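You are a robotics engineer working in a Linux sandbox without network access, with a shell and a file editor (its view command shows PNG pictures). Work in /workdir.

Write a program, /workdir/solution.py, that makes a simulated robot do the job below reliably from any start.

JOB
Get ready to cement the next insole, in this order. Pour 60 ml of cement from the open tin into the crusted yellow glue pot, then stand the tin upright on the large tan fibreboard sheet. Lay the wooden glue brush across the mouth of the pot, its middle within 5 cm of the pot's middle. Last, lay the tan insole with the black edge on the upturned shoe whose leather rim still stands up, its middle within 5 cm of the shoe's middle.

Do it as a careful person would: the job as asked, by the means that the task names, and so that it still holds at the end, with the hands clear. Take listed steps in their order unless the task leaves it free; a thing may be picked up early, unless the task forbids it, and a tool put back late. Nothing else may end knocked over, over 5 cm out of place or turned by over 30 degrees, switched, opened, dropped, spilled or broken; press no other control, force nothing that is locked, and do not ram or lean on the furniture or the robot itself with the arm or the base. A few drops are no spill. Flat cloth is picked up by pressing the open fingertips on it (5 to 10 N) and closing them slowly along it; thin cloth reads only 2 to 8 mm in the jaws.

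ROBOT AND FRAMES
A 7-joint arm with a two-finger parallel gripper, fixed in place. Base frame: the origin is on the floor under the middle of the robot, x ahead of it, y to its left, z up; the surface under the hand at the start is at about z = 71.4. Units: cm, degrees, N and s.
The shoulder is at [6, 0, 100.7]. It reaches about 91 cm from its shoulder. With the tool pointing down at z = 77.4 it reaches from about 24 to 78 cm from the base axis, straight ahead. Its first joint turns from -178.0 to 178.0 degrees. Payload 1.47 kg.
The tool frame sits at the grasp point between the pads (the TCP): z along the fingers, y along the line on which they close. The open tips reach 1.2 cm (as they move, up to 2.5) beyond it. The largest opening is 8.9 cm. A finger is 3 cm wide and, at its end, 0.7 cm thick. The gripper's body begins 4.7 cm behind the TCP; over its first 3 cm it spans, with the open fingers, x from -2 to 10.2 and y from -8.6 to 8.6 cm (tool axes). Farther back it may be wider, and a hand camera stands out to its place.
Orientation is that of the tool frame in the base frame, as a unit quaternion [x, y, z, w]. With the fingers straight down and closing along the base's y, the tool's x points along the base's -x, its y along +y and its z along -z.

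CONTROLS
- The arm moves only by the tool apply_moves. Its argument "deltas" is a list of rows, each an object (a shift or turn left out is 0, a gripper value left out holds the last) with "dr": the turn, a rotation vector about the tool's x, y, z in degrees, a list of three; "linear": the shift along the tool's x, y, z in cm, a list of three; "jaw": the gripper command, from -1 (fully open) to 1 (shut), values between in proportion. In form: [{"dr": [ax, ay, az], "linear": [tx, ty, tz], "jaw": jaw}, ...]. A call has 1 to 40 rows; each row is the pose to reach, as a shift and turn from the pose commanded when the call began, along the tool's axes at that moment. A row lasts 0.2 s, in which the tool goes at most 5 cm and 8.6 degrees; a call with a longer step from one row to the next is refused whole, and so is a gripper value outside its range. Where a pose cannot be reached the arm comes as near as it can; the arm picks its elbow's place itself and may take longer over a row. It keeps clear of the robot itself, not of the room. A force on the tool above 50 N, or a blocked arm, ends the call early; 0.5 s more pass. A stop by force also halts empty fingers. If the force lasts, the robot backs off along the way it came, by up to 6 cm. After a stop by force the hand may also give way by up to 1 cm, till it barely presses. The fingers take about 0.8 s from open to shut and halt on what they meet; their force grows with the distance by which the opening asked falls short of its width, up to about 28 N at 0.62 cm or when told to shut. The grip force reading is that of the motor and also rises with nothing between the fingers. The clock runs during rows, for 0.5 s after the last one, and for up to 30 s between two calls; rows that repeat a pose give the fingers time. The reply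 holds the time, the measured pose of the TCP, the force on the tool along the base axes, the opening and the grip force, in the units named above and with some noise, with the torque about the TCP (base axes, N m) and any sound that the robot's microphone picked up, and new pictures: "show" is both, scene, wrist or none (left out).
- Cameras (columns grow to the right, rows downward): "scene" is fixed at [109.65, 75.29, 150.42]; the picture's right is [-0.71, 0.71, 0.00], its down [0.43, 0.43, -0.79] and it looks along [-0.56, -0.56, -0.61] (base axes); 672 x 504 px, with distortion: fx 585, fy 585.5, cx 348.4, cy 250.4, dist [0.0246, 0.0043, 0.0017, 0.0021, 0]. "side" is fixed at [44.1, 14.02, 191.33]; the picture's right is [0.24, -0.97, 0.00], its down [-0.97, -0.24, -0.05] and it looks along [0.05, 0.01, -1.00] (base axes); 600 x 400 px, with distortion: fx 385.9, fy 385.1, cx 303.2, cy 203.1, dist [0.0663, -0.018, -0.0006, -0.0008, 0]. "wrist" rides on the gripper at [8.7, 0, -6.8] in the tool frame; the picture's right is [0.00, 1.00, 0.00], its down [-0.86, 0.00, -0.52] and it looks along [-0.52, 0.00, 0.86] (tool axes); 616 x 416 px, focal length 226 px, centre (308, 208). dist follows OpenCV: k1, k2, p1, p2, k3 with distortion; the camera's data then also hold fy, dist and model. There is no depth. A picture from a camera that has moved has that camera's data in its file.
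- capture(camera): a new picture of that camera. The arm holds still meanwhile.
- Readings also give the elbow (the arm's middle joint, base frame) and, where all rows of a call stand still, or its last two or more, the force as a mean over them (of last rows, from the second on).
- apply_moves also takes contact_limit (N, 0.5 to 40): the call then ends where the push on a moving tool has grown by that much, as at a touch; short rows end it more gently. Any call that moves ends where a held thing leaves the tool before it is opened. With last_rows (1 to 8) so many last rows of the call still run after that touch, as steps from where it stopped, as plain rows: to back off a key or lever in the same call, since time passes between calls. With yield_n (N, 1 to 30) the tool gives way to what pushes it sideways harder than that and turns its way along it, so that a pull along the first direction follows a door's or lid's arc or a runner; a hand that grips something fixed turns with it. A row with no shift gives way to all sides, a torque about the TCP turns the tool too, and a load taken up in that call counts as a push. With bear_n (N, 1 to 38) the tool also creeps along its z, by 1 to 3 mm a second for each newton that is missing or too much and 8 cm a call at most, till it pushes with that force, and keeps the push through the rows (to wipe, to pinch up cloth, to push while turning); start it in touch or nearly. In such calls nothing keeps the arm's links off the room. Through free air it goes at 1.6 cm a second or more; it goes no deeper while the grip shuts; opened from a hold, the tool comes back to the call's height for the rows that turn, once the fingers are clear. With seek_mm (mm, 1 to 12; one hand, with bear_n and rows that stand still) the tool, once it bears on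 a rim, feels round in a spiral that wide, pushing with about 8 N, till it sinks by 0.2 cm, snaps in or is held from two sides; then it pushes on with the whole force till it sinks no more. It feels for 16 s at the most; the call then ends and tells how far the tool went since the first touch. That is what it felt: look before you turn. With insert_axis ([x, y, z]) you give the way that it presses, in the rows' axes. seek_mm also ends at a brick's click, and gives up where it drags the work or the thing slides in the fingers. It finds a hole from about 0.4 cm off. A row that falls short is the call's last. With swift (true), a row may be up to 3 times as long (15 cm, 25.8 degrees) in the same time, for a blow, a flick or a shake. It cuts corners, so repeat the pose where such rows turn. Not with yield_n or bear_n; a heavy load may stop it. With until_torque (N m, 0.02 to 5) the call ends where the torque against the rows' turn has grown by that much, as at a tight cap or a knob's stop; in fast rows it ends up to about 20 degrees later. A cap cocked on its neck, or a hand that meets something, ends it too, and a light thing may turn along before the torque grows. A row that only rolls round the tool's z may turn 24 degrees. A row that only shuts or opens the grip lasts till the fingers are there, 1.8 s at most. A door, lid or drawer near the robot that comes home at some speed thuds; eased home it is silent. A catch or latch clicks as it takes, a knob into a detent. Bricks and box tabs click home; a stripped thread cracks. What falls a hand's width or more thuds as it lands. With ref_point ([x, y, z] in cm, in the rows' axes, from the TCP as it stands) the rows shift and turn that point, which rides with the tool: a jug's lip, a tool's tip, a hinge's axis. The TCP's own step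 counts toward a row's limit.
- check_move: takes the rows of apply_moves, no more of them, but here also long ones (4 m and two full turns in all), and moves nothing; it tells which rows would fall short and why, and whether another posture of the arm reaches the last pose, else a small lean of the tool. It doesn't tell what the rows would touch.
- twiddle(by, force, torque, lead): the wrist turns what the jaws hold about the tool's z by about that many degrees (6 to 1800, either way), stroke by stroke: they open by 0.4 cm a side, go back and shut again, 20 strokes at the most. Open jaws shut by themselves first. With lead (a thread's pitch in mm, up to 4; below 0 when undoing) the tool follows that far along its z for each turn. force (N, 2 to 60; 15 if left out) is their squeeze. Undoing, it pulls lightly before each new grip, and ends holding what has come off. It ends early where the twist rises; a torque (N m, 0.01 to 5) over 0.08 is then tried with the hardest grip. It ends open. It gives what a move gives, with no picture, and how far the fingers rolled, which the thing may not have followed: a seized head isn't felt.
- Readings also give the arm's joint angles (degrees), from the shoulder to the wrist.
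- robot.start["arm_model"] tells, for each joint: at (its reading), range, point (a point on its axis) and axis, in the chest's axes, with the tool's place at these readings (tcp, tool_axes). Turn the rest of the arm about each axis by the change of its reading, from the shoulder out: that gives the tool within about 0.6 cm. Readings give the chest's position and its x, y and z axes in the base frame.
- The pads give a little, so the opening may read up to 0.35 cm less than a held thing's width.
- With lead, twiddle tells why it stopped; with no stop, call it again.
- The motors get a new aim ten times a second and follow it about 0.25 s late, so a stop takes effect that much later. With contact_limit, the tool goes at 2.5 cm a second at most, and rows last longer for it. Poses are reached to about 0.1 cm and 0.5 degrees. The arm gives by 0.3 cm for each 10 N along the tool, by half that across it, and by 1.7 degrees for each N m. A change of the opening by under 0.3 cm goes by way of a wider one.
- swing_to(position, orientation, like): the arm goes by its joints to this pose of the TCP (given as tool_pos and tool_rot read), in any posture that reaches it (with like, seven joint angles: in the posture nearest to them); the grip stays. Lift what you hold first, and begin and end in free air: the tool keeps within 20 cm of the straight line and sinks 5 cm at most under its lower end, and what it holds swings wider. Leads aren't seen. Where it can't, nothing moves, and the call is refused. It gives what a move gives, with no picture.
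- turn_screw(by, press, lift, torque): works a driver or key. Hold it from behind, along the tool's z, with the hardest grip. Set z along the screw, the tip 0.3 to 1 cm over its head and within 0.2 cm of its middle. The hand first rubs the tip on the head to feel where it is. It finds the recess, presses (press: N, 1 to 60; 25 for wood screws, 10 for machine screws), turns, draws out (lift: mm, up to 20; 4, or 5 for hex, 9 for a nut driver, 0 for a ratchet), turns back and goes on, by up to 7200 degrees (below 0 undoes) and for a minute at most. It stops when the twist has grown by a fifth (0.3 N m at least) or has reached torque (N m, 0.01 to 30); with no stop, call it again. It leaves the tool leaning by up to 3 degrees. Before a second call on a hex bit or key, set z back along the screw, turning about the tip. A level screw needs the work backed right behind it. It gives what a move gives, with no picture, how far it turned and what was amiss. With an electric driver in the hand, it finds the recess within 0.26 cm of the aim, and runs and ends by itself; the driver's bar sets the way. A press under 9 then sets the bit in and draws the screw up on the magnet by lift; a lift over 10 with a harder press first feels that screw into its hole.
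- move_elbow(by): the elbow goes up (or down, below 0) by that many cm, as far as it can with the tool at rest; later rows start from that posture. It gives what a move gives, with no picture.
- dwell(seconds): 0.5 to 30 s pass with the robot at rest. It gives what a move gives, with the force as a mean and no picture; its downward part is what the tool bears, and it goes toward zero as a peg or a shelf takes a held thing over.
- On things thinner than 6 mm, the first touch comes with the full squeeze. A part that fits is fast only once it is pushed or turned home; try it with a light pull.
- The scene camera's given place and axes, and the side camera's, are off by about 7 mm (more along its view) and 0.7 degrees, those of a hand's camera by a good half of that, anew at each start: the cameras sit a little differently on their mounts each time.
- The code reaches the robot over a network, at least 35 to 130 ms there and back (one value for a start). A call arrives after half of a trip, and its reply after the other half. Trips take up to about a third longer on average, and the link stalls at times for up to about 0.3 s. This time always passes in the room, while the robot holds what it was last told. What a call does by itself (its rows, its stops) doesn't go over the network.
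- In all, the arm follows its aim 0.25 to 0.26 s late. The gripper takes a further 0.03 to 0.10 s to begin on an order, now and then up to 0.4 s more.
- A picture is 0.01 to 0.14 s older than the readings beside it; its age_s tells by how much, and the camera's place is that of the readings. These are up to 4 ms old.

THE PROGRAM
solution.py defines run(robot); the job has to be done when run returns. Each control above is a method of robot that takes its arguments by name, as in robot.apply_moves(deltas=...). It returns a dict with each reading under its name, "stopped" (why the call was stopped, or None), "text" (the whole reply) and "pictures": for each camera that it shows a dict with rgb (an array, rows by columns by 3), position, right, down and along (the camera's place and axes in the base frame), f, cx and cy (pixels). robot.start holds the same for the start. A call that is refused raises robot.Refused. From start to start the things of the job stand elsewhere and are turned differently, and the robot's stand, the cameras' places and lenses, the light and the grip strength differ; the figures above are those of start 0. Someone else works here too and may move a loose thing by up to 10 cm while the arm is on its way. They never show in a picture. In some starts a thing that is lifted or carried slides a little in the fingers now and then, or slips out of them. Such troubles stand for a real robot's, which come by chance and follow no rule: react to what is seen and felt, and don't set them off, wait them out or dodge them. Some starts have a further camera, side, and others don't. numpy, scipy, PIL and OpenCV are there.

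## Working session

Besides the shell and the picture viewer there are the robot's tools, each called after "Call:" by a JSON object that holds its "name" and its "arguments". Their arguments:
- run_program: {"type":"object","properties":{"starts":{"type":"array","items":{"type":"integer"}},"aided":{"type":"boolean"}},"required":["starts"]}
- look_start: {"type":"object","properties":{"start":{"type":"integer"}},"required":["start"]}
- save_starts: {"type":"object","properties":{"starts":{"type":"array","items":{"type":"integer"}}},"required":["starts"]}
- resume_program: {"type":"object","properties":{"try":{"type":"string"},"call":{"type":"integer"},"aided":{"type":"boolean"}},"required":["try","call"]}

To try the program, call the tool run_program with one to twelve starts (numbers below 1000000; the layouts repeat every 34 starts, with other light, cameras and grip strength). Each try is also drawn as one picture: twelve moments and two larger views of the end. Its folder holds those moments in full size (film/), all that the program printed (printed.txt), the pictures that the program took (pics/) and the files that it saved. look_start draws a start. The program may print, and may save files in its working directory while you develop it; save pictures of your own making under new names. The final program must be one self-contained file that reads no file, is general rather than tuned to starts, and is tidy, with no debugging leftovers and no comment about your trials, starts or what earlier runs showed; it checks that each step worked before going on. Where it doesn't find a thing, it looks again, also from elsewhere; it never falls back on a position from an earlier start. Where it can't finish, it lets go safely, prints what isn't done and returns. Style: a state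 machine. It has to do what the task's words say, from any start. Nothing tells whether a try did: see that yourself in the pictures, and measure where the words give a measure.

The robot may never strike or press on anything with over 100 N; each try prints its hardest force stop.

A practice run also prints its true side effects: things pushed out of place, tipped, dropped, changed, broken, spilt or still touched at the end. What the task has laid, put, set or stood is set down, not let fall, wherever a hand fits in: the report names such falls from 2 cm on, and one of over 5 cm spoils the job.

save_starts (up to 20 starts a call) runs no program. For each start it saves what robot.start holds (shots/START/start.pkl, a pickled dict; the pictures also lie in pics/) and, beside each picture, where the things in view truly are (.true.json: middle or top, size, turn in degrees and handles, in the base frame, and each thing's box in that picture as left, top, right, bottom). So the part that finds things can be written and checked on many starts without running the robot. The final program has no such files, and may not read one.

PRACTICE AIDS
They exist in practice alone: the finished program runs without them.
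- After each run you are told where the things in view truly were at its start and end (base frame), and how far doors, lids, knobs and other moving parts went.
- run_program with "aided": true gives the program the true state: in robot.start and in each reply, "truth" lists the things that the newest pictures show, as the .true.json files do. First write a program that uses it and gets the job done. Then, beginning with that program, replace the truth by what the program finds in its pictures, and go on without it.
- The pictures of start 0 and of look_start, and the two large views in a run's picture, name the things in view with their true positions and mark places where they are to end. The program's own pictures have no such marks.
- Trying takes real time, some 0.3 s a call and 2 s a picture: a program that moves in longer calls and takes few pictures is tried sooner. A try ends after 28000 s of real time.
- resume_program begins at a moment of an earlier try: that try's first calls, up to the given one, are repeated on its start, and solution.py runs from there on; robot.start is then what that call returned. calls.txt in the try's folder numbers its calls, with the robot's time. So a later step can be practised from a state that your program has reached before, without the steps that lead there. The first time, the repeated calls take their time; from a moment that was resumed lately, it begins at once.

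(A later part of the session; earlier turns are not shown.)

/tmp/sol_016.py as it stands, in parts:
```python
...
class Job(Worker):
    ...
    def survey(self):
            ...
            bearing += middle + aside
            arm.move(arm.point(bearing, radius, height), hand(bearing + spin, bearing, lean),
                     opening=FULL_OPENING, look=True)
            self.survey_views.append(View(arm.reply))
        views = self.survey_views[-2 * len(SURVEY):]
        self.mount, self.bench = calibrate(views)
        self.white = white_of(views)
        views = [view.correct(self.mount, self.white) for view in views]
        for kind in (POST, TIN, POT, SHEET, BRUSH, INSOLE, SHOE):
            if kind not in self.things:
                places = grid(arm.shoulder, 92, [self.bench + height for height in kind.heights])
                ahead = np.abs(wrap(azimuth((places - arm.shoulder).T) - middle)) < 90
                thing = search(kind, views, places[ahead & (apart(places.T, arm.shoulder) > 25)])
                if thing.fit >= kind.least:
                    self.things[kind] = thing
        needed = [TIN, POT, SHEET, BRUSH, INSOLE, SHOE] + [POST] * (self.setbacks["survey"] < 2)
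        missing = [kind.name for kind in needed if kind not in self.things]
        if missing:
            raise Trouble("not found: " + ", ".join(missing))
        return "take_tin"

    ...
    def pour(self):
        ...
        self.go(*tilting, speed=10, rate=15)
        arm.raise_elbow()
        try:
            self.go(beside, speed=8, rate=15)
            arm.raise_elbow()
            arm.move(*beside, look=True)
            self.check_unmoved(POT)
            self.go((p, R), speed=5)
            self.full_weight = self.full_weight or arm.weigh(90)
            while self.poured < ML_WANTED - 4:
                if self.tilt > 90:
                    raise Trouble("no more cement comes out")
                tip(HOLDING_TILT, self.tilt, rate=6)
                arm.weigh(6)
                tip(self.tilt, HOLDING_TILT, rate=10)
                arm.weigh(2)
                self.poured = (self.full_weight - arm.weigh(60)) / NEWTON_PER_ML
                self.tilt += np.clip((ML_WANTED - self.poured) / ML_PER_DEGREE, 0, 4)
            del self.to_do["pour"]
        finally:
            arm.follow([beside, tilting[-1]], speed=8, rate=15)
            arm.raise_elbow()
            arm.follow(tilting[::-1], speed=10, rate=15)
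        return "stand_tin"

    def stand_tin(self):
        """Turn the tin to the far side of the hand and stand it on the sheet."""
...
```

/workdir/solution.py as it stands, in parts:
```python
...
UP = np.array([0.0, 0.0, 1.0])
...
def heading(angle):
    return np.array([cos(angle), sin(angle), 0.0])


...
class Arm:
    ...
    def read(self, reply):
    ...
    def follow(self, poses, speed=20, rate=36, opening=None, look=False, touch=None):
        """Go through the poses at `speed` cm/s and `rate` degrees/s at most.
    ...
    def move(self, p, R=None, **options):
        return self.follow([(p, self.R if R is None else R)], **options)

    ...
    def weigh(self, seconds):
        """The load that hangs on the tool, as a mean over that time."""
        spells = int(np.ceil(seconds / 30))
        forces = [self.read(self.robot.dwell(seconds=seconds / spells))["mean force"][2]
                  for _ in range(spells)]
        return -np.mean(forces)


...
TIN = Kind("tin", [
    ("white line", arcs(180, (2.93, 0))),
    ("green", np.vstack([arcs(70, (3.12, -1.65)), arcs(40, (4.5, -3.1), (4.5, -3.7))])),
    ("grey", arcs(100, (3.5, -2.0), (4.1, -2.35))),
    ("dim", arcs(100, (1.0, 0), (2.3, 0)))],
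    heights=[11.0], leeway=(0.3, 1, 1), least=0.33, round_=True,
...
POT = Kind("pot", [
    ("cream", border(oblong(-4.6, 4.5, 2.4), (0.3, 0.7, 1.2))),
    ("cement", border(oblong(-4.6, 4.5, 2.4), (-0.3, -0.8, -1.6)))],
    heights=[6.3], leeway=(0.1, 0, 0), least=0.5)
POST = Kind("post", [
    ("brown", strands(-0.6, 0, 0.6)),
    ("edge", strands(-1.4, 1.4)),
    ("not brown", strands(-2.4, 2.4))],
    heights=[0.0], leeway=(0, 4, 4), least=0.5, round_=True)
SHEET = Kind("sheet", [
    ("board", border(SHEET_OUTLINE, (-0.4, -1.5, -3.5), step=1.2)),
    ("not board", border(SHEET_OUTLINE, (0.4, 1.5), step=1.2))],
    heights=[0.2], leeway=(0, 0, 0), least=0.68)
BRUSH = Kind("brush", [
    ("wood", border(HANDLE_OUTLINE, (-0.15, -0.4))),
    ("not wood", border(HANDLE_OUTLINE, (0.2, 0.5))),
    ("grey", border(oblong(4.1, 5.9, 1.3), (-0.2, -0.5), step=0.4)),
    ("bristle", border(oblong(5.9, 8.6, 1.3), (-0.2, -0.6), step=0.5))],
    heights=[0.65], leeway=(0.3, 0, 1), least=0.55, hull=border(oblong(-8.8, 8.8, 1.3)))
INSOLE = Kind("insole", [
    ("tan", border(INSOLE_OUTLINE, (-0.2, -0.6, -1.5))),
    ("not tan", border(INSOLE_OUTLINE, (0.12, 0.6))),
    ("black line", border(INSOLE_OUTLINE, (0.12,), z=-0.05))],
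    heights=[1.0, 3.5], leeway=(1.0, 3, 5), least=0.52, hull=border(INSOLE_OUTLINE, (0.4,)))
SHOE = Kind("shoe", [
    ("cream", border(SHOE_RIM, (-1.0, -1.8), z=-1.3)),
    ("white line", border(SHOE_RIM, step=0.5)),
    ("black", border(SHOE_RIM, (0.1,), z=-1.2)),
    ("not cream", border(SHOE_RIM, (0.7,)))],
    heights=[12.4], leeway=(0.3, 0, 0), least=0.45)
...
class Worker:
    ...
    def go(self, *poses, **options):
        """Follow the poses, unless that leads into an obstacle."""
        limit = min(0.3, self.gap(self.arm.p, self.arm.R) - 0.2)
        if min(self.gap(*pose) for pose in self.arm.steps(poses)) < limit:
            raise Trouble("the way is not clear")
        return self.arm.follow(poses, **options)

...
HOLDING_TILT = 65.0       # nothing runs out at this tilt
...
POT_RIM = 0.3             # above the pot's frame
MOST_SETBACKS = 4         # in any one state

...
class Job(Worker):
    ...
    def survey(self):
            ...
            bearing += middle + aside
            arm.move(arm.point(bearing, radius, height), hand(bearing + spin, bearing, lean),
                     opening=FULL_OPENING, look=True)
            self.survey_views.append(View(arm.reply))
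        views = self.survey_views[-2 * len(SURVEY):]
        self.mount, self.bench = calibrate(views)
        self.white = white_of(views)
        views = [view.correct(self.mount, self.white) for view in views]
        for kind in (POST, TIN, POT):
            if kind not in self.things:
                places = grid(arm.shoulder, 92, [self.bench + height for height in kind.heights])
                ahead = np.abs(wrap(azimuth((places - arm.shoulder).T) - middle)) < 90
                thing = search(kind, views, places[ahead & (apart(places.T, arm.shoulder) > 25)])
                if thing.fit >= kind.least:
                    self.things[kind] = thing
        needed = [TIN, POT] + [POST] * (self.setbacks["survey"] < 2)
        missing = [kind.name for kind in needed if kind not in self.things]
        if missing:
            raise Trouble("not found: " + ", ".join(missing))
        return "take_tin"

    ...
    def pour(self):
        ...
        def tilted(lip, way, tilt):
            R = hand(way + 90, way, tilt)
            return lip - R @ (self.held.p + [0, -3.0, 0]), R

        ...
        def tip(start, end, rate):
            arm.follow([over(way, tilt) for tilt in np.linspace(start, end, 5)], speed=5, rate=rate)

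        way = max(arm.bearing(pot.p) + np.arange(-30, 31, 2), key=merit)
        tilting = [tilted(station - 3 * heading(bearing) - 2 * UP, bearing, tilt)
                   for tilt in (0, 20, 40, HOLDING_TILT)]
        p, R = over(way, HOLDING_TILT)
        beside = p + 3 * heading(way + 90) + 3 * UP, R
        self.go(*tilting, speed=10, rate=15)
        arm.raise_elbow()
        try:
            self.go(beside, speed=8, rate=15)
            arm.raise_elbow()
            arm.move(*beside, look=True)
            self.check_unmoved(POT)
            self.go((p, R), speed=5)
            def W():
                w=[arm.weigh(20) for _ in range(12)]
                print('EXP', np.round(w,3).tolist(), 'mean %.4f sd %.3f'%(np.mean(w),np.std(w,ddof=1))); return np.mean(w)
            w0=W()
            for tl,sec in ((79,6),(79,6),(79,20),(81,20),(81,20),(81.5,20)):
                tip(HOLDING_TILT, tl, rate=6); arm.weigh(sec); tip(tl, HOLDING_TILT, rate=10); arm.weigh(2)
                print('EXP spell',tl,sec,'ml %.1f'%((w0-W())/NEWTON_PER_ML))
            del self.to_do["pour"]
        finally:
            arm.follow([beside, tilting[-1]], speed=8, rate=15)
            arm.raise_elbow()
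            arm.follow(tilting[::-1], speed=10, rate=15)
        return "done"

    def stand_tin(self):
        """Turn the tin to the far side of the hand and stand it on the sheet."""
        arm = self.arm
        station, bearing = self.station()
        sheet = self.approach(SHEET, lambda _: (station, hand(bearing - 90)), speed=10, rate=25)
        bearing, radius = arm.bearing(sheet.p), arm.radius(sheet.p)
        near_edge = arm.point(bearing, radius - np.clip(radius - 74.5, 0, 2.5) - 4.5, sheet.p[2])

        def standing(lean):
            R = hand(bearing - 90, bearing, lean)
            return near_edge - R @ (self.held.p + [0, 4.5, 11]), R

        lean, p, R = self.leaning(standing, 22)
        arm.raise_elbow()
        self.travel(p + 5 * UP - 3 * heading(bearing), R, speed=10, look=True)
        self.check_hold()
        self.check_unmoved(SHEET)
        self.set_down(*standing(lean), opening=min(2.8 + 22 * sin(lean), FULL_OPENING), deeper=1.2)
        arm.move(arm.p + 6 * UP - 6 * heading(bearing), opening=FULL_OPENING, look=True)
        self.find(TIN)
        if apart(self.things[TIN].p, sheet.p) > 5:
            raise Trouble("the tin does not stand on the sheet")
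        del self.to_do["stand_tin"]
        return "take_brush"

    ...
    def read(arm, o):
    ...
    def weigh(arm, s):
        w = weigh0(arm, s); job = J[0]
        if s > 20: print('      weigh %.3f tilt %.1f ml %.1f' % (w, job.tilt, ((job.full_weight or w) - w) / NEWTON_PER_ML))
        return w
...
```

Call:
{"name": "run_program", "arguments": {"starts": [113,118,122], "aided": true}}

```text
start 113: the program ran to its end; ended at 1969 s after 132 calls; force stops 0; side effects: cement tin is still touched; picture: runs/017_start113/film.png
truly, at the start (base frame, cm): cement tin middle [45.5, -8.4, 77.5], turned -111.0 degrees; yellow glue pot middle [47.5, 48.3, 75.3], turned -120.0 degrees; tan fibreboard sheet middle [49.5, 65.6, 72.1], turned -90.0 degrees; glue brush middle [40.9, 14.4, 72.4], turned -90.0 degrees; leather-backed tan insole middle [56.6, 20.0, 75.3], turned -75.0 degrees; cemented black shoe middle [80.0, 3.0, 78.4], turned 90.0 degrees; red wire end middle [43.5, 41.1, 72.1], turned -90.0 degrees; blue lighter middle [46.8, 36.5, 72.5], turned -70.0 degrees; lighter button middle [47.4, 33.1, 72.6], slid to -0.0 (shut 0.0, open 0.4)
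truly, at the end (base frame, cm): cement tin middle [35.4, 49.5, 88.3], turned -40.0 degrees; yellow glue pot middle [47.5, 48.3, 75.3], turned -120.0 degrees; tan fibreboard sheet middle [49.5, 65.6, 72.1], turned -90.0 degrees; glue brush middle [40.9, 14.4, 72.4], turned -90.0 degrees; leather-backed tan insole middle [56.6, 20.0, 75.3], turned -75.0 degrees; cemented black shoe middle [80.0, 3.0, 78.4], turned 90.0 degrees; blue lighter middle [46.8, 36.5, 72.5], turned -70.0 degrees; clear plastic bag middle [53.9, 42.2, 73.2]; lighter button middle [47.4, 33.1, 72.6], slid to -0.0 (shut 0.0, open 0.4); taupe leather offcut middle [63.0, 47.6, 72.2], turned -90.0 degrees; black leather quarter middle [65.7, 60.5, 72.1], turned -90.0 degrees; pink foam offcut middle [66.6, 47.7, 72.1], turned -90.0 degrees; white card pattern middle [30.0, 63.8, 59.1], turned -90.0 degrees; small tack box middle [37.7, 68.1, 60.2], turned -128.0 degrees; black shoe upper middle [67.8, 62.0, 75.6], turned -52.0 degrees; curved fibreboard strip middle [45.3, 20.4, 72.2], turned -90.0 degrees
truly, parts that move: lighter button slides from 0 (shut) to 4 (open) mm: -0 at the start, -0 to -0 on the way, -0 at the end; cemented shoe right side margin turns from 0 (shut) to 72 (open) degrees: 72 at the start, 72 to 72 on the way, 72 at the end; lasting pincers handle turns from 0 (shut) to 32 (open) degrees: 3.9 at the start, 3.9 to 3.9 on the way, 3.9 at the end; cemented shoe right quarter margin turns from 0 (shut) to 72 (open) degrees: 72 at the start, 72 to 72 on the way, 72 at the end; cemented shoe right heel corner margin turns from 0 (shut) to 72 (open) degrees: 72 at the start, 72 to 72 on the way, 72 at the end; cemented shoe right waist margin turns from 0 (shut) to 72 (open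) degrees: 72 at the start, 72 to 72 on the way, 72 at the end; left stove knob turns from 0 (shut) to 150 (open) degrees: 0 at the start, 0 to 0 on the way, 0 at the end; tack pulling nippers handle turns from 0 (shut) to 32 (open) degrees: 4 at the start, 4 to 4 on the way, 4 at the end

start 118: the program ran to its end; ended at 1974 s after 132 calls; force stops 0; side effects: cement tin is still touched; picture: runs/017_start118/film.png
truly, at the start (base frame, cm): cement tin middle [46.1, -3.7, 77.5], turned 12.0 degrees; yellow glue pot middle [47.5, 48.3, 75.3], turned -120.0 degrees; tan fibreboard sheet middle [49.5, 65.6, 72.1], turned -90.0 degrees; glue brush middle [40.9, 14.4, 72.4], turned -90.0 degrees; leather-backed tan insole middle [56.6, 20.0, 75.3], turned -75.0 degrees; cemented black shoe middle [80.0, 3.0, 78.4], turned 90.0 degrees
truly, at the end (base frame, cm): cement tin middle [35.4, 49.7, 88.7], turned 76.0 degrees; yellow glue pot middle [47.5, 48.3, 75.3], turned -120.0 degrees; tan fibreboard sheet middle [49.5, 65.6, 72.1], turned -90.0 degrees; glue brush middle [40.9, 14.4, 72.4], turned -90.0 degrees; leather-backed tan insole middle [56.6, 20.0, 75.3], turned -75.0 degrees; cemented black shoe middle [80.0, 3.0, 78.4], turned 90.0 degrees; blue lighter middle [46.8, 36.5, 72.5], turned -70.0 degrees; clear plastic bag middle [53.9, 42.2, 73.2]; taupe leather offcut middle [63.0, 47.6, 72.2], turned -90.0 degrees; bent red copper wire middle [50.4, 29.5, 72.3], turned -89.0 degrees; black leather quarter middle [65.7, 60.5, 72.1], turned -90.0 degrees; pink foam offcut middle [66.6, 47.7, 72.1], turned -90.0 degrees; white card pattern middle [30.0, 63.8, 59.1], turned -90.0 degrees; small tack box middle [37.7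, 68.1, 60.2], turned -128.0 degrees; black shoe upper middle [67.8, 62.0, 75.6], turned -52.0 degrees; cream foam sock liner middle [62.1, 71.8, 72.2], turned -43.0 degrees
truly, parts that move: lighter button slides from 0 (shut) to 4 (open) mm: -0 at the start, -0 to -0 on the way, -0 at the end; cemented shoe right toe margin turns from 0 (shut) to 72 (open) degrees: 72 at the start, 72 to 72 on the way, 72 at the end; lasting pincers handle turns from 0 (shut) to 32 (open) degrees: 3.9 at the start, 3.9 to 3.9 on the way, 3.9 at the end; cemented shoe right quarter margin turns from 0 (shut) to 72 (open) degrees: 72 at the start, 72 to 72 on the way, 72 at the end; cemented shoe right side margin turns from 0 (shut) to 72 (open) degrees: 72 at the start, 72 to 72 on the way, 72 at the end; cemented shoe right waist margin turns from 0 (shut) to 72 (open) degrees: 72 at the start, 72 to 72 on the way, 72 at the end; cemented shoe right heel corner margin turns from 0 (shut) to 72 (open) degrees: 72 at the start, 72 to 72 on the way, 72 at the end; left stove knob turns from 0 (shut) to 150 (open) degrees: 0 at the start, 0 to 0 on the way, 0 at the end

start 122: the program ran to its end; ended at 1970 s after 132 calls; force stops 0; side effects: cement tin is still touched; picture: runs/017_start122/film.png
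truly, at the start (base frame, cm): cement tin middle [49.8, -16.9, 77.5], turned -74.0 degrees; yellow glue pot middle [52.5, 43.3, 75.3], turned -120.0 degrees; tan fibreboard sheet middle [54.5, 60.6, 72.1], turned -90.0 degrees; glue brush middle [45.9, 9.4, 72.4], turned -90.0 degrees; leather-backed tan insole middle [61.6, 15.0, 75.3], turned -75.0 degrees; cemented black shoe middle [85.0, -2.0, 78.4], turned 90.0 degrees
truly, at the end (base frame, cm): cement tin middle [40.4, 45.6, 88.6], turned -1.0 degrees; yellow glue pot middle [52.5, 43.3, 75.3], turned -120.0 degrees; tan fibreboard sheet middle [54.5, 60.6, 72.1], turned -90.0 degrees; glue brush middle [45.9, 9.4, 72.4], turned -90.0 degrees; leather-backed tan insole middle [61.6, 15.0, 75.3], turned -75.0 degrees; cemented black shoe middle [85.0, -2.0, 78.4], turned 90.0 degrees; blue lighter middle [51.8, 31.5, 72.5], turned -70.0 degrees; clear plastic bag middle [58.9, 37.2, 73.2]; lighter button middle [52.4, 28.1, 72.6], slid to -0.0 (shut 0.0, open 0.4); taupe leather offcut middle [68.0, 42.6, 72.2], turned -90.0 degrees; black leather quarter middle [70.7, 55.5, 72.1], turned -90.0 degrees; pink foam offcut middle [71.6, 42.7, 72.1], turned -90.0 degrees; white card pattern middle [35.0, 58.8, 59.1], turned -90.0 degrees; small tack box middle [42.7, 63.1, 60.2], turned -128.0 degrees; cream foam sock liner middle [67.1, 66.8, 72.2], turned -43.0 degrees; black shoe upper middle [72.8, 57.0, 75.6], turned -52.0 degrees
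truly, parts that move: lighter button slides from 0 (shut) to 4 (open) mm: -0 at the start, -0 to -0 on the way, -0 at the end; lasting pincers handle turns from 0 (shut) to 32 (open) degrees: 3.9 at the start, 3.9 to 3.9 on the way, 3.9 at the end; left stove knob turns from 0 (shut) to 150 (open) degrees: 0 at the start, 0 to 0 on the way, 0 at the end; tack pulling nippers handle turns from 0 (shut) to 32 (open) degrees: 4 at the start, 4 to 4 on the way, 4 at the end; cemented shoe right heel corner margin turns from 0 (shut) to 72 (open) degrees: 72 at the start, 72 to 72 on the way, 72 at the end; cemented shoe right quarter margin turns from 0 (shut) to 72 (open) degrees: 72 at the start, 72 to 72 on the way, 72 at the end
```

```bash
cd /workdir; grep -h EXP runs/017_*/log.txt
```

```text
EXP [2.61, 2.62, 2.56, 2.61, 2.64, 2.57, 2.58, 2.68, 2.63, 2.62, 2.65, 2.62] mean 2.6158 sd 0.034
EXP [2.34, 2.29, 2.4, 2.35, 2.37, 2.32, 2.27, 2.39, 2.32, 2.3, 2.32, 2.28] mean 2.3292 sd 0.042
EXP spell 79 6 ml 34.1
EXP [2.25, 2.26, 2.19, 2.25, 2.22, 2.23, 2.23, 2.26, 2.23, 2.23, 2.24, 2.22] mean 2.2342 sd 0.020
EXP spell 79 6 ml 45.4
EXP [2.19, 2.22, 2.18, 2.18, 2.26, 2.21, 2.16, 2.22, 2.22, 2.19, 2.27, 2.2] mean 2.2083 sd 0.032
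EXP spell 79 20 ml 48.5
EXP [2.07, 2.03, 2.23, 2.16, 2.18, 2.12, 2.09, 2.07, 2.01, 2.13, 2.13, 2.08] mean 2.1083 sd 0.063
EXP spell 81 20 ml 60.4
EXP [2.11, 2.03, 2.02, 2.05, 2.05, 2.06, 2.07, 2.05, 2.07, 2.01, 2.08, 2.1] mean 2.0583 sd 0.030
EXP spell 81 20 ml 66.4
EXP [2.04, 1.93, 1.98, 2.03, 2.04, 2.05, 1.95, 1.96, 2.01, 2.0, 2.09, 1.98] mean 2.0050 sd 0.047
EXP spell 81.5 20 ml 72.7
EXP [2.59, 2.58, 2.57, 2.59, 2.66, 2.64, 2.59, 2.62, 2.64, 2.67, 2.6, 2.65] mean 2.6167 sd 0.034
EXP [2.32, 2.3, 2.32, 2.33, 2.3, 2.34, 2.38, 2.33, 2.42, 2.3, 2.31, 2.28] mean 2.3275 sd 0.039
EXP spell 79 6 ml 34.4
EXP [2.27, 2.27, 2.22, 2.22, 2.26, 2.25, 2.24, 2.23, 2.22, 2.25, 2.25, 2.23] mean 2.2425 sd 0.019
EXP spell 79 6 ml 44.5
EXP [2.19, 2.22, 2.26, 2.22, 2.19, 2.23, 2.16, 2.22, 2.14, 2.19, 2.2, 2.2] mean 2.2017 sd 0.032
EXP spell 79 20 ml 49.4
EXP [2.14, 2.08, 2.19, 2.13, 2.09, 2.15, 2.13, 2.2, 2.09, 2.15, 2.13, 2.07] mean 2.1292 sd 0.041
EXP spell 81 20 ml 58.0
EXP [2.09, 2.12, 2.07, 2.05, 2.06, 2.04, 2.01, 2.08, 2.07, 2.03, 2.08, 2.08] mean 2.0650 sd 0.029
EXP spell 81 20 ml 65.7
EXP [2.07, 2.03, 2.03, 2.04, 2.07, 1.97, 2.06, 2.06, 2.05, 2.04, 2.11, 2.03] mean 2.0467 sd 0.033
EXP spell 81.5 20 ml 67.9
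EXP [2.64, 2.63, 2.65, 2.67, 2.69, 2.66, 2.62, 2.64, 2.62, 2.59, 2.64, 2.62] mean 2.6392 sd 0.026
EXP [2.31, 2.35, 2.36, 2.39, 2.4, 2.42, 2.39, 2.38, 2.44, 2.36, 2.36, 2.33] mean 2.3742 sd 0.037
EXP spell 79 6 ml 31.5
EXP [2.25, 2.3, 2.33, 2.31, 2.31, 2.37, 2.27, 2.33, 2.34, 2.29, 2.29, 2.37] mean 2.3133 sd 0.037
EXP spell 79 6 ml 38.8
EXP [2.28, 2.22, 2.23, 2.19, 2.27, 2.24, 2.21, 2.26, 2.22, 2.24, 2.22, 2.26] mean 2.2367 sd 0.027
EXP spell 79 20 ml 47.9
EXP [2.16, 2.16, 2.12, 2.16, 2.25, 2.15, 2.16, 2.14, 2.19, 2.12, 2.1, 2.15] mean 2.1550 sd 0.038
EXP spell 81 20 ml 57.6
EXP [2.08, 2.08, 2.02, 2.11, 2.07, 2.12, 2.06, 2.1, 2.12, 2.13, 2.16, 2.09] mean 2.0950 sd 0.037
EXP spell 81 20 ml 64.8
EXP [2.07, 2.08, 2.07, 2.06, 2.02, 2.06, 2.08, 2.12, 2.11, 2.12, 2.1, 2.07] mean 2.0800 sd 0.029
EXP spell 81.5 20 ml 66.6
```

```bash
cd /workdir && ls runs | tr '\n' ' '; ls dev out | tr '\n' ' '; grep -l -i -E "ml|dens" runs/00*/printed.txt runs/01[0-2]*/*.txt 2>/dev/null; for f in runs/00[1-9]*/printed.txt; do echo "== $f $(wc -l <$f)"; done
```

```text
003_start0 004_start0 005_start0 006_start0 007_start0 008_start0 009_start0 010_start0 011_start0 012_start0 012_start3 013_start0 013_start3 013_start9 014_start1 014_start10 014_start12 014_start13 014_start15 014_start2 014_start4 014_start5 014_start6 014_start7 015_start10 015_start12 015_start15 016_start110 016_start113 016_start116 016_start118 016_start119 016_start120 016_start121 016_start122 016_start123 016_start124 016_start125 016_start126 017_start113 017_start118 017_start122 dev: arm.py ba.py brief.sh cache.py cal0.npy clear.py common.py e1.py e2.py e3.py e4.py e5.py e6.py e7.py eng.py h.py logs.py post0.py slide.py slide2.py slide3.py t116.py vol.py  out: a.png b.png c.png m_scene_0.png m_scene_1.png m_scene_2.png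 m_side_0.png m_side_1.png m_side_2.png m_wrist_0.png m_wrist_1.png m_wrist_2.png p116.png s0_scene.png s0_side.png s0_wrist.png s1.png s123.png s2.png == runs/003_start0/printed.txt 51
== runs/004_start0/printed.txt 51
== runs/005_start0/printed.txt 21
== runs/006_start0/printed.txt 41
== runs/007_start0/printed.txt 37
== runs/008_start0/printed.txt 26
== runs/009_start0/printed.txt 12
```

```bash
cd /workdir && cat dev/vol.py; cut -c1-170 runs/006_start0/printed.txt | head -42; cut -c1-170 runs/007_start0/printed.txt | head -40; cut -c1-170 runs/008_start0/printed.txt
```

```text
import numpy as np
def V(t,R=4.42,r=2.93,z1=8.2,z2=9.2,H=11,z0=0.15,head=0):
    z=np.arange(z0,H,0.01)+0.005; rad=np.interp(z,[0,z1,z2,H],[R,R,r,r]); t=np.radians(t)
    s=(-r+((H-z)*np.cos(t)+head)/np.sin(t)); c=np.clip(-s/rad,-1,1)
    return (rad**2*(np.arccos(c)-c*np.sqrt(1-c*c))).sum()*0.01
if __name__=='__main__':
    for t in range(66,104,2): print(t,round(V(t),1),round(V(t,head=0.2),1))
swing [0.02 0.02 0.01] [1.0, -34.2, 6.0, 128.8, 3.4, 85.1, 95.7] None
===== 25 81.45 0.4
[-0.08 -0.07 -0.09] [ 0.   -0.27 -0.01] ([45.3, -17.8, 77.5], 0, 23.0, 'open', 5.87, 28.3)
30 ([47.6, -16.0, 81.3], 24, 23.0, 'open', 5.79, 26.9)
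55 ([49.1, -14.7, 82.9], 47, 18.0, 'open', 5.79, 26.9)
0.5 ([48.2, -15.3, 82.0], 29, 23.0, 'open', 5.79, 16.7)
([45.9, -17.2, 80.7], 0, 25.0, 'open', 5.79, 27.9)
go [ 45.2 -17.8  83. ] err [-0.04 -0.01  0.8 ] [ 0.1 -0.3 -0.1] [-23.9, 3.8, -1.0, 136.1, 1.9, 39.4, 113.8] open 5.79 27.8 stopped in row 1: the force on the tool changed
([45.9, -17.3, 77.5], 0, 25.0, 'open', 8.84, 0.1)
swing [-0.01 -0.01  0.04] [-23.5, -4.5, -1.5, 130.6, 1.3, 53.2, 114.4] None
===== 0 81.45 1.5
[ 0.04 -0.07  0.  ] [-0.25  0.15 -0.07] ([46.0, -17.3, 77.5], 0, 25.0, 'open', 5.8, 28.2)
30 ([48.2, -15.4, 81.3], 30, 23.0, 'open', 5.8, 28.2)
55 ([49.7, -14.1, 83.1], 55, 15.0, 'open', 5.8, 27.8)
0.5 ([49.6, -14.2, 82.9], 52, 16.0, 'open', 5.8, 16.8)
0.4 ([49.6, -14.2, 82.9], 51, 16.0, 'open', 5.8, 16.9)
0.3 ([49.2, -14.6, 82.1], 39, 21.0, 'open', 5.8, 11.3)
([46.0, -17.2, 79.8], 4, 25.0, 'open', 5.8, 27.4)
go [ 45.9 -17.3  82.6] err [0.02 0.04 1.93] [ 0.   0.4 -0.1] [-23.9, 1.7, -4.3, 139.0, 25.6, 36.3, 91.5] open 5.8 26.9 stopped in row 1: the force on the tool changed by 
([45.6, -17.5, 77.5], 0, 24.0, 'open', 8.9, 0.0)
swing [ 0.03 -0.02 -0.02] [-24.5, -7.2, -4.9, 134.3, 19.0, 48.8, 98.8] None
===== 15 81.4 0.8
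[-0.03 -0.01 -0.02] [ 0.03  0.19 -0.12] ([45.6, -17.5, 77.5], 0, 24.0, 'open', 5.82, 27.5)
30 ([48.0, -15.5, 81.3], 28, 23.0, 'open', 5.82, 27.0)
55 ([49.5, -14.3, 83.2], 53, 15.0, 'open', 5.82, 27.0)
0.5 ([49.4, -14.5, 82.9], 48, 18.0, 'open', 5.82, 16.9)
([45.9, -17.4, 80.5], 1, 25.0, 'open', 5.82, 27.8)
go [ 45.5 -17.6  82.8] err [0.04 0.01 0.99] [ 0.1 -0.1 -0.2] [-21.8, 6.8, 0.6, 131.3, -9.6, 46.1, 125.8] open 5.82 27.7 stopped in row 1: the force on the tool changed by
([45.8, -17.4, 77.5], 0, 25.0, 'open', 8.87, 0.1)
swing [ 0.02 -0.03  0.04] [-21.4, -0.9, 0.5, 125.8, -7.9, 59.2, 123.5] None
===== 25 81.1 1.2
[-0.1   0.14  0.13] [ 0.8  -1.32  2.45] ([45.7, -17.3, 77.5], 0, 25.0, 'open', 5.8, 28.4)
30 ([48.2, -15.4, 80.9], 30, 23.0, 'open', 5.8, 27.9)
55 ([49.9, -14.0, 82.4], 55, 16.0, 'open', 5.8, 28.2)
0.5 ([49.9, -14.0, 82.3], 53, 16.0, 'open', 5.8, 17.6)
0.4 ([49.9, -14.0, 82.3], 53, 16.0, 'open', 5.8, 17.3)
0.3 ([48.9, -14.8, 81.1], 32, 23.0, 'open', 5.8, 10.8)
([46.3, -17.0, 80.1], 0, 25.0, 'open', 5.8, 27.3)
go [ 46.4 -16.9  82.6] err [-0.09 -0.01  1.38] [ 0.  -0.  -0.1] [-22.2, 5.5, 0.0, 133.1, -2.4, 42.3, 119.8] open 5.8 27.7 stopped in row 1: the force on the tool changed 
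([46.2, -17.0, 77.5], 0, 25.0, 'open', 8.88, 0.0)
swing [0.02 0.02 0.02] [-21.8, -2.4, -0.2, 127.6, -2.0, 55.7, 119.3] None
swing [ 0.04  0.03 -0.04] [4.7, -26.3, 3.1, 128.4, 1.2, 78.0, 7.3] None
[0.08 0.05 0.02] [ 0.69 -0.88  2.83] ([45.3, -17.8, 77.5], 0, 23.0, 'open', 5.82, 27.9)
go [42. 28. 93.] err [-0.05 -0.11 -0.02] [-0.1  0.1 -0. ] [-62.6, 2.1, 101.0, 123.7, -2.5, 56.7, 151.9] open 5.8 26.7 None
go [48.9 41.8 91.9] err [-0.47 -1.47 -0.  ] [ 1.1 -3.1 -7.1] [-83.2, -25.8, 120.1, 111.4, 38.5, 43.1, 135.8] open 5.8 26.2 stopped in row 11: the force on the tool passed
go [48.6 41.1 88.9] err [-0.13 -0.71  2.77] [-11.9   3.1  -6.9] [-83.4, -25.6, 120.6, 112.0, 39.3, 42.1, 134.7] open 5.8 25.9 stopped in row 2: the force on the tool pass
([50.2, 42.9, 85.9], 32, 80.0, 'open', 5.8, 25.9)
w0 -2.59
60 ([50.3, 45.0, 83.2], 48, 90.0, 'open', 5.8, 26.8) [-0.05 -0.07  0.01] [-96.3, -21.6, 136.6, 120.4, 74.0, 27.8, 95.1]
62 ([50.3, 45.1, 83.4], 50, 91.0, 'open', 5.8, 26.8) [-0.03 -0.02 -0.08] [-97.2, -21.0, 137.5, 121.0, 78.3, 27.4, 90.8]
64 ([50.2, 45.1, 83.6], 52, 91.0, 'open', 5.8, 26.5) [ 0.09 -0.04 -0.03] [-97.8, -20.3, 138.4, 121.9, 83.7, 26.7, 85.6]
66 ([50.3, 45.1, 83.8], 54, 92.0, 'open', 5.8, 26.3) [-0.03  0.06 -0.09] [-98.3, -19.8, 138.9, 122.5, 88.3, 26.5, 81.0]
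68 ([50.3, 45.1, 84.0], 56, 93.0, 'open', 5.8, 26.0) [-0.04 -0.03 -0.06] [-100.6, -19.0, 141.2, 123.1, 92.5, 26.1, 76.2]
70 ([50.3, 45.2, 84.2], 58, 95.0, 'open', 5.8, 26.6) [-0.06  0.02  0.06] [-100.9, -18.6, 141.3, 123.7, 97.3, 26.6, 71.4]
72 ([50.3, 45.1, 84.4], 60, 96.0, 'open', 5.8, 26.4) [-0.04 -0.05  0.02] [-101.4, -18.4, 141.2, 124.3, 101.9, 27.9, 66.7]
74 ([50.3, 45.2, 84.6], 62, 97.0, 'open', 5.8, 26.2) [-0.17 -0.02  0.  ] [-101.6, -18.1, 141.0, 125.0, 105.8, 28.9, 62.5]
76 ([50.3, 45.1, 84.8], 64, 99.0, 'open', 5.8, 26.3) [-0.09  0.   -0.07] [-101.8, -17.7, 140.6, 125.9, 109.7, 30.4, 58.4]
78 ([50.3, 45.1, 84.9], 66, 101.0, 'open', 5.8, 25.7) [ 0.05 -0.01 -0.02] [-102.0, -17.6, 140.2, 126.8, 113.3, 32.3, 54.6]
80 ([50.3, 45.1, 85.2], 68, 103.0, 'open', 5.8, 26.7) [ 0.01 -0.01 -0.1 ] [-102.4, -17.6, 139.8, 127.6, 116.5, 34.6, 51.2]
82 ([50.2, 45.0, 85.4], 69, 105.0, 'open', 5.8, 26.5) [-0.13 -0.1  -0.04] [-102.5, -17.3, 139.4, 128.6, 119.6, 36.4, 47.9]
84 ([50.2, 45.0, 85.5], 71, 108.0, 'open', 5.8, 26.5) [-0.11 -0.05 -0.08] [-102.7, -17.4, 139.0, 129.6, 122.5, 38.7, 44.9]
86 ([50.3, 44.9, 85.7], 73, 111.0, 'open', 5.8, 26.4) [0.   0.08 0.08] [-103.1, -17.5, 138.6, 130.6, 125.2, 41.3, 42.0]
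88 ([50.2, 44.9, 85.9], 75, 114.0, 'open', 5.8, 26.5) [0.12 0.06 0.02] [-103.5, -17.7, 138.3, 131.6, 127.4, 44.1, 39.7]
90 ([50.1, 44.9, 86.1], 77, 118.0, 'open', 5.8, 26.5) [0.01 0.04 0.02] [-105.8, -17.5, 140.1, 132.4, 129.2, 46.1, 37.1]
go [48.6 41.1 88.9] err [-0.14 -0.23 -0.23] [ 0.9 -0.1 -1.2] [-94.6, -21.3, 134.8, 119.3, 62.6, 28.9, 107.2] open 5.8 26.2 None
([50.1, 44.7, 83.7], 43, 86.0, 'open', 5.8, 26.2)
w1 -3.88 -1.29
go [49.2 42.5 93.2] err [-1.79 -3.26 -3.82] [-0.   2.9 -6.3] [-94.3, -36.9, 125.0, 94.6, 33.8, 68.7, 140.1] open 5.8 26.6 stopped in row 10: the arm was blocked (hand on 
go [44. 50. 93.] err [  2.97 -10.09  -3.53] [  17.6   18.7 -141.5] [-96.6, -40.6, 125.4, 88.1, 34.3, 76.1, 147.3] open 5.8 26.7 stopped in row 4: the force on the tool pa
go [49.5 55.  86. ] err [ -1.69 -13.6    3.26] [ 2.7 -3.8 -9.2] [-93.7, -41.6, 122.8, 90.0, 38.3, 70.9, 154.9] open 5.8 26.9 stopped in row 3: the force on the tool passe
go [49.5 55.  82. ] err [ -1.61 -13.89   7.2 ] [-0.4  0.2  0.6] [-94.0, -41.8, 122.8, 89.8, 38.1, 71.4, 154.2] open 5.8 26.5 stopped in row 1: the force on the tool chang
([48.3, 41.9, 82.7], 10, 62.0, 'open', 5.8, 26.5)
go [47.9 41.1 89.2] err [-0.21  0.03 -0.15] [ 0.1  0.6 -0.4] [-94.0, -41.8, 122.9, 89.9, 38.3, 71.6, 154.4] open 8.8 0.0 None
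go [47.9 41.1 97.2] err [-0.46 -0.01 -0.44] [ 0.5  1.1 -0.6] [-93.6, -38.3, 118.6, 82.7, 35.8, 81.8, 156.9] open 8.63 0.0 None
go [48.  53.5 93.2] err [-0.13 -9.65  3.26] [-19.2 -25.7 129.9] [-93.6, -75.2, 74.9, 75.3, 87.8, 114.2, 175.6] open 8.89 0.1 None
go [48. 54. 93.] err [ -0.21 -10.05   3.49] [-19.7 -27.3 136.8] [-93.7, -75.0, 75.1, 75.1, 87.9, 114.3, 175.5] open 8.89 0.0 None
go [43. 38. 88.] err [4.8  5.96 8.49] [-17.9 -23.3 150.9] [-93.7, -75.0, 75.1, 75.0, 87.9, 114.4, 175.6] open 8.89 0.0 None
{'name': 'yellow glue pot', 'centre': [43.2, 30.5, 75.3], 'size': [12.1, 7.8, 6.6], 'yaw': -113.0, 'tilt': 0, 'foot_top_z': [72.0, 78.6]}
swing [ 0.05 -0.04  0.01] [-23.3, -2.0, -1.0, 117.5, -0.1, 64.7, -89.9] None
go [ 47.9 -19.   88.8] err [ 0.08  0.02 -0.01] [-0.4 -0.1 -0. ] [-22.9, 3.8, -1.3, 126.4, -0.2, 49.6, -89.6] open 2.51 0.2 None
go [ 47.9 -19.   83.8] err [0.03 0.03 0.02] [-0.4 -0.1 -0. ] [-22.9, 8.9, -1.3, 129.4, -0.1, 41.6, -89.7] open 2.51 0.1 None
go [ 47.9 -19.   83.8] err [0.01 0.03 0.03] [-0.3  0.1 -0. ] [-22.9, 8.9, -1.4, 129.3, -0.1, 41.6, -89.7] open 0.83 27.5 None
([45.5, -17.8, 77.6], 1, 22.0, 'open', 0.83, 27.5)
go [ 47.9 -19.   95.8] err [-0.03  0.04  0.04] [-0.1 -0.1  0. ] [-22.6, -1.5, -1.6, 120.2, -0.1, 61.1, -89.8] open 0.83 27.7 None
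([45.5, -17.8, 89.6], 1, 22.0, 'open', 0.83, 27.7)
go [50.  18.4 95.8] err [-0.09  0.01  0.03] [ 0.  0. -0.] [2.2, 2.0, 20.8, 116.3, -0.8, 61.8, -89.3] open 0.83 27.7 None
go [ 46.4  16.9 100.5] err [0.02 0.04 0.02] [-0.1  0.3 -0.1] [47.1, -22.4, -17.1, 170.4, 18.2, -35.6, -107.1] open 0.83 27.8 None
([50.4, 18.7, 95.5], 63, 90.0, 'open', 0.83, 27.8)
go [39.4 31.6 93.5] err [ 0.   -0.1  -0.03] [ 0.1  0.1 -0.1] [69.5, 19.3, -54.8, 153.0, -58.9, -69.0, -66.4] open 0.83 27.8 None
go [44.8 42.3 93.5] err [-0.01  0.05 -0.04] [-0.   0.1 -0.1] [69.3, 30.3, -44.6, 131.7, -51.2, -61.3, -53.5] open 0.83 28.1 None
go [48.5 40.9 89.8] err [-0.04 -0.01  0.  ] [0.1 0.  0. ] [61.2, 40.1, -41.4, 124.9, -51.0, -67.3, -53.2] open 0.83 27.5 None
([50.1, 45.0, 84.8], 64, 135.0, 'open', 0.83, 27.5)
w0 -2.61
70 ([50.2, 44.9, 83.9], 69, 139.0, 'open', 0.83, 27.8) [ 0.08 -0.1 ] [59.0, 45.2, -38.4, 125.6, -43.9, -75.2, -58.7]
73 ([50.1, 44.8, 83.9], 72, 141.0, 'open', 0.83, 27.4) [-0.15 -0.04] [57.7, 47.4, -36.8, 125.5, -41.2, -79.3, -60.7]
76 ([50.1, 44.8, 83.8], 75, 144.0, 'open', 0.83, 27.6) [0.14 0.21] [56.5, 49.9, -35.0, 125.2, -38.3, -83.4, -62.7]
78 ([50.1, 44.7, 83.9], 76, 145.0, 'open', 0.83, 28.0) [0.25 0.19] [55.6, 51.2, -34.1, 124.7, -37.2, -85.7, -63.4]
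80 ([50.0, 44.6, 83.9], 78, 147.0, 'open', 0.83, 27.9) [0.36 0.26] [54.8, 52.8, -32.9, 124.3, -35.5, -88.3, -64.5]
82 ([50.1, 44.5, 83.9], 80, 149.0, 'open', 0.83, 27.8) [0.29 0.26] [54.6, 55.0, -32.6, 123.4, -33.7, -91.2, -64.6]
84 ([50.0, 44.5, 84.0], 83, 151.0, 'open', 0.83, 28.0) [0.37 0.53] [52.7, 56.0, -30.0, 122.8, -32.7, -93.3, -66.8]
go [48.5 40.9 89.8] err [-0.04 -0.01  0.02] [-0.   0.  -0.1] [59.7, 39.2, -39.6, 125.1, -51.2, -66.3, -54.2] open 0.83 28.0 None
([50.2, 45.0, 84.8], 64, 135.0, 'open', 0.83, 28.0)
w1 -1.9899999999999998 0.6200000000000001
{'name': 'yellow glue pot', 'centre': [47.5, 38.3, 75.3], 'size': [12.1, 7.8, 6.6], 'yaw': -120.0, 'tilt': 0, 'foot_top_z': [72.0, 78.6]} {'name': 'cement tin', 'centre':
```

```bash
cd /workdir && python3 dev/vol.py | tr '\n' ';'; cp /tmp/sol_016.py solution.py && python3 - <<'E'
s=open('solution.py').read()
a=s.index("            self.full_weight = self.full_weight or arm.weigh(90)")
b=s.index('            del self.to_do["pour"]')
s=s[:a]+'''            w0=arm.weigh(240); print('EXP full',w0)
            for tl in (70,73,76,80,85,90,95,100,106):
                try:
                    tip(HOLDING_TILT, tl, rate=4)
                except Trouble as e: print('EXP',e)
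                arm.weigh(90); w=arm.weigh(120)
                t=[t for t in arm.reply['truth'] if t['name']=='cement tin']
                print('EXP spell',tl,'%.2f'%np.degrees(np.arccos(-arm.R[2,2])),t and t[0]['tilt'],'N %.3f'%w, arm.reply['joint angles'])
                tip(tl, HOLDING_TILT, rate=6); arm.move(arm.p,look=True)
            print('EXP end',arm.weigh(120))
'''+s[b:]
s=s.replace('''        return "stand_tin"

    def stand_tin''','''        return "done"

    def stand_tin''')
s=s.replace("for kind in (POST, TIN, POT, SHEET, BRUSH, INSOLE, SHOE):","for kind in (POST, TIN, POT):").replace("needed = [TIN, POT, SHEET, BRUSH, INSOLE, SHOE]","needed = [TIN, POT]")
open('solution.py','w').write(s)
E
python3 -c "exec(open('/workdir/solution.py').read())"
```

```text
66 264.5 282.2;68 244.2 261.7;70 224.3 241.5;72 204.9 221.9;74 186.1 202.7;76 167.8 184.0;78 150.1 165.9;80 133.0 148.3;82 116.5 131.3;84 100.7 115.0;86 85.5 99.3;88 71.2 84.3;90 57.6 70.0;92 45.1 56.6;94 33.6 44.1;96 23.5 32.9;98 15.2 23.1;100 9.8 15.6;102 6.4 10.8;
```

Call:
{"name": "run_program", "arguments": {"starts": [121], "aided": true}}

```text
start 121: the program ran to its end; ended at 4219 s after 219 calls; force stops 0; side effects: spilled 39 ml or g; cement tin was dropped, not set down; something was spilt; picture: runs/018_start121/film.png
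truly, at the start (base frame, cm): cement tin middle [49.5, -9.6, 77.6], turned 167.0 degrees; yellow glue pot middle [52.5, 48.3, 75.3], turned -120.0 degrees; tan fibreboard sheet middle [54.5, 65.6, 72.1], turned -90.0 degrees; glue brush middle [45.9, 14.4, 72.4], turned -90.0 degrees; leather-backed tan insole middle [61.6, 20.0, 75.3], turned -75.0 degrees; cemented black shoe middle [85.0, 3.0, 78.4], turned 90.0 degrees; fibreboard chip middle [53.1, 3.4, 72.1], turned -90.0 degrees; fibreboard sliver middle [56.7, 9.9, 72.1], turned -90.0 degrees; curved fibreboard strip middle [50.3, 20.4, 72.2], turned -90.0 degrees; packet of tacks middle [58.8, 17.0, 72.3], turned -62.0 degrees; short fibreboard strip middle [61.7, 9.3, 72.1], turned -90.0 degrees; plain tan insole middle [62.9, 20.6, 74.3], turned -102.0 degrees; lasting pincers middle [64.7, -1.9, 72.7], turned 82.0 degrees; wide fibreboard strip middle [60.3, 21.7, 72.1], turned -90.0 degrees; bent red copper wire middle [55.4, 29.5, 72.3], turned -89.0 degrees; lasting pincers handle middle [66.1, -0.7, 72.6], turned to 3.9 degrees (shut 0.0, open 32.0)
truly, at the end (base frame, cm): cement tin middle [59.6, 62.5, 77.7], turned -121.0 degrees; yellow glue pot middle [52.5, 48.3, 75.3], turned -120.0 degrees; tan fibreboard sheet middle [54.6, 65.6, 72.1], turned -90.0 degrees; glue brush middle [45.8, 14.3, 72.4], turned -90.0 degrees; leather-backed tan insole middle [61.6, 20.0, 75.3], turned -75.0 degrees; cemented black shoe middle [85.0, 3.0, 78.4], turned 90.0 degrees; red wire end middle [48.5, 41.1, 72.1], turned -90.0 degrees; blue lighter middle [51.8, 36.5, 72.5], turned -70.0 degrees; lighter button middle [52.4, 33.1, 72.6], slid to -0.0 (shut 0.0, open 0.4); bent red copper wire middle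 [55.4, 29.5, 72.3], turned -89.0 degrees; clear plastic bag middle [58.9, 42.2, 73.1]; curved fibreboard strip middle [50.3, 20.4, 72.2], turned -90.0 degrees
truly, parts that move: lasting pincers handle turns from 0 (shut) to 32 (open) degrees: 3.9 at the start, 3.9 to 3.9 on the way, 3.9 at the end; lighter button slides from 0 (shut) to 4 (open) mm: -0 at the start, -0 to -0 on the way, -0 at the end; left stove knob turns from 0 (shut) to 150 (open) degrees: 0 at the start, 0 to 0 on the way, 0 at the end; cemented shoe right quarter margin turns from 0 (shut) to 72 (open) degrees: 72 at the start, 72 to 72 on the way, 72 at the end; tack pulling nippers handle turns from 0 (shut) to 32 (open) degrees: 4 at the start, 4 to 4 on the way, 4 at the end; cemented shoe right heel corner margin turns from 0 (shut) to 72 (open) degrees: 72 at the start, 72 to 72 on the way, 72 at the end; cemented shoe right waist margin turns from 0 (shut) to 72 (open) degrees: 72 at the start, 72 to 72 on the way, 72 at the end
```

```bash
cd /workdir; grep -h -E "EXP|STOP|: " runs/018_*/log.txt
```

```text
EXP full 2.6399999999999997
EXP spell 70 69.71 69 N 2.640 [41.6, 47.2, -13.7, 103.5, -50.4, -54.5, -58.2]
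EXP spell 73 72.57 72 N 2.535 [41.0, 49.2, -12.9, 103.9, -47.4, -58.5, -61.7]
EXP spell 76 75.67 75 N 2.482 [40.5, 51.1, -12.0, 104.3, -44.2, -62.4, -65.1]
EXP spell 80 79.70 79 N 2.298 [39.4, 54.1, -10.5, 103.5, -41.7, -67.3, -68.1]
EXP spell 85 84.97 84 N 1.950 [39.1, 58.4, -9.8, 101.9, -38.2, -74.0, -71.1]
EXP spell 90 90.01 89 N 1.657 [37.6, 62.8, -7.6, 99.2, -36.5, -79.3, -73.4]
EXP spell 95 94.61 94 N 1.435 [37.0, 66.5, -6.8, 96.1, -35.4, -83.9, -74.7]
   STOP pour stopped in row 6: the arm was blocked (hand on something outside); the [-0.2  0.2 -0.7]
EXP the arm was stopped: stopped in row 6: the arm was blocked (hand on something outside); the commanded pose is now the measured one
EXP spell 100 98.74 98 N 1.008 [36.8, 67.0, -5.8, 95.7, -34.1, -87.5, -76.2]
   STOP pour stopped in row 4: the arm was blocked (hand on something outside); the [-0.3  0.7 -1.4]
pour: the arm was stopped: stopped in row 4: the arm was blocked (hand on something outside); the commanded pose is now the measured one
EXP full 0.9949999999999999
EXP spell 70 69.99 64 N 0.990 [40.4, 48.1, -13.5, 101.6, -53.3, -55.5, -57.2]
EXP spell 73 72.76 66 N 1.020 [39.5, 50.0, -12.6, 101.7, -50.9, -59.1, -59.9]
EXP spell 76 76.19 68 N 1.000 [39.0, 52.1, -11.5, 102.1, -47.4, -63.1, -63.8]
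EXP spell 80 79.91 71 N 0.985 [37.9, 54.9, -9.9, 101.5, -44.9, -67.5, -67.1]
EXP spell 85 84.98 75 N 1.000 [37.6, 59.1, -9.4, 100.0, -41.5, -73.9, -69.7]
   STOP pour stopped in row 17: the held thing left the tool; the commanded pose is [ 0.3 -0.3 -0.3]
EXP it slipped out of the fingers
EXP spell 90 75.90 0 N -0.012 [38.9, 51.7, -11.3, 102.3, -47.6, -62.7, -64.0]
EXP spell 95 95.02 0 N -0.002 [34.6, 67.1, -4.7, 94.5, -38.7, -83.3, -75.2]
   STOP pour stopped in row 5: the arm was blocked (hand on something outside); the [0.1 0.2 0.1]
EXP the arm was stopped: stopped in row 5: the arm was blocked (hand on something outside); the commanded pose is now the measured one
EXP spell 100 97.80 0 N -0.013 [34.4, 69.2, -4.4, 92.3, -38.1, -85.7, -75.2]
   STOP pour stopped in row 3: the arm was blocked (hand on something outside); the [-0.2  0.2  0.1]
pour: the arm was stopped: stopped in row 3: the arm was blocked (hand on something outside); the commanded pose is now the measured one
take_tin: the hand cannot get at the tin
take_tin: the hand cannot get at the tin
take_tin: the hand cannot get at the tin
take_tin: the hand cannot get at the tin
take_tin: the hand cannot get at the tin
Not done: pour 60 ml of cement into the pot; stand the tin on the fibreboard sheet; lay the brush across the pot; lay the insole on the shoe.
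```

```bash
cd /workdir && ls -l --time-style=full-iso runs/018_start121 runs/018_start121/pics | awk '{print $7, $9}' | grep -v json | cut -c1-8,19- | tr '\n' ';' ; echo; for r in 015_start10 016_start110 016_start126 017_start113; do ls -l --time-style=full-iso runs/$r | awk '{print $7, $9}' | cut -c1-8,19- | tr '\n' ';'; echo; done; grep -E "^ *[0-9]+ #" runs/018_start121/log.txt | awk '{print $1,$2}' | tr '\n' ';'
```

```text
 ; ;00:00:00 calls.txt;02:11:36 film;00:00:00 film.png;02:00:16 log.pkl;02:00:16 log.txt;02:00:15 pics;22:47:45 printed.txt;22:47:44 solution.py; ; ; ;00:00:00 000_scene.png;00:00:00 000_side.png;00:00:00 000_wrist.png;00:00:00 003_wrist.png;00:00:00 005_wrist.png;00:00:00 006_wrist.png;00:00:00 008_wrist.png;00:00:00 009_wrist.png;00:00:00 011_wrist.png;00:00:00 012_wrist.png;00:00:00 014_wrist.png;00:00:00 016_wrist.png;00:00:00 021_wrist.png;00:00:00 023_wrist.png;00:00:00 025_wrist.png;00:00:00 032_wrist.png;00:00:00 067_wrist.png;00:00:00 081_wrist.png;00:00:00 095_wrist.png;00:00:00 109_wrist.png;00:00:00 121_wrist.png;00:00:00 134_wrist.png;00:00:00 146_wrist.png;00:00:00 162_wrist.png;00:00:00 163_wrist.png;00:00:00 169_wrist.png;00:00:00 192_wrist.png;00:00:00 203_wrist.png;00:00:00 215_wrist.png;00:00:00 226_wrist.png;00:00:00 237_wrist.png;00:00:00 248_wrist.png;00:00:00 259_wrist.png;00:00:00 274_wrist.png;00:00:00 275_wrist.png;00:00:00 276_wrist.png;00:00:00 277_wrist.png;
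 ;00:00:00 calls.txt;21:34:52 film;00:00:00 film.png;21:34:22 log.pkl;21:34:22 log.txt;21:34:22 pics;21:22:58 printed.txt;21:22:57 solution.py;
 ;00:00:00 calls.txt;21:49:08 film;00:00:00 film.png;21:48:42 log.pkl;21:48:42 log.txt;21:48:42 pics;21:37:19 printed.txt;21:37:18 solution.py;
 ;00:00:00 calls.txt;21:57:54 film;00:00:00 film.png;21:57:20 log.pkl;21:57:20 log.txt;21:57:19 pics;21:37:02 printed.txt;21:37:01 solution.py;
 ;00:00:00 calls.txt;22:32:38 film;00:00:00 film.png;22:31:19 log.pkl;22:31:19 log.txt;22:03:00 pics;22:01:47 printed.txt;22:01:45 solution.py;
0 #0;9 #1;11 #2;15 #3;18 #4;21 #5;25 #6;28 #7;43 #8;46 #9;55 #10;61 #11;64 #12;78 #13;544 #14;765 #15;988 #16;1212 #17;1438 #18;1666 #19;1897 #20;2137 #21;2140 #22;2153 #23;2619 #24;2841 #25;3063 #26;3287 #27;3513 #28;3740 #29;3971 #30;4210 #31;4214 #32;4216 #33;4219 #34;
```

```bash
cd /workdir && cp /tmp/sol_016.py solution.py && python3 - <<'E'
s=open('solution.py').read()
a=s.index("        try:\n            self.go(beside, speed=8, rate=15)")
b=s.index('    def stand_tin(')
s=s[:a]+'''        w0=arm.weigh(120)
        at=lambda tilt: tilted(station - 3 * heading(bearing) - 2 * UP, bearing, tilt)
        arm.follow([at(75),at(82),at(89)],speed=5,rate=6); arm.weigh(20)
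        arm.follow([at(82),at(75),at(65)],speed=5,rate=10); arm.weigh(3)
        w1=arm.weigh(120); print('EXP',w0,w1,w0-w1)
        return "done"

'''+s[b:]
s=s.replace("for kind in (POST, TIN, POT, SHEET, BRUSH, INSOLE, SHOE):","for kind in (POST, TIN, POT):").replace("needed = [TIN, POT, SHEET, BRUSH, INSOLE, SHOE]","needed = [TIN, POT]").replace("MOST_SETBACKS = 4","MOST_SETBACKS = 0")
open('solution.py','w').write(s)
E
python3 -c "exec(open('/workdir/solution.py').read())"
```

```text
(no output)
```

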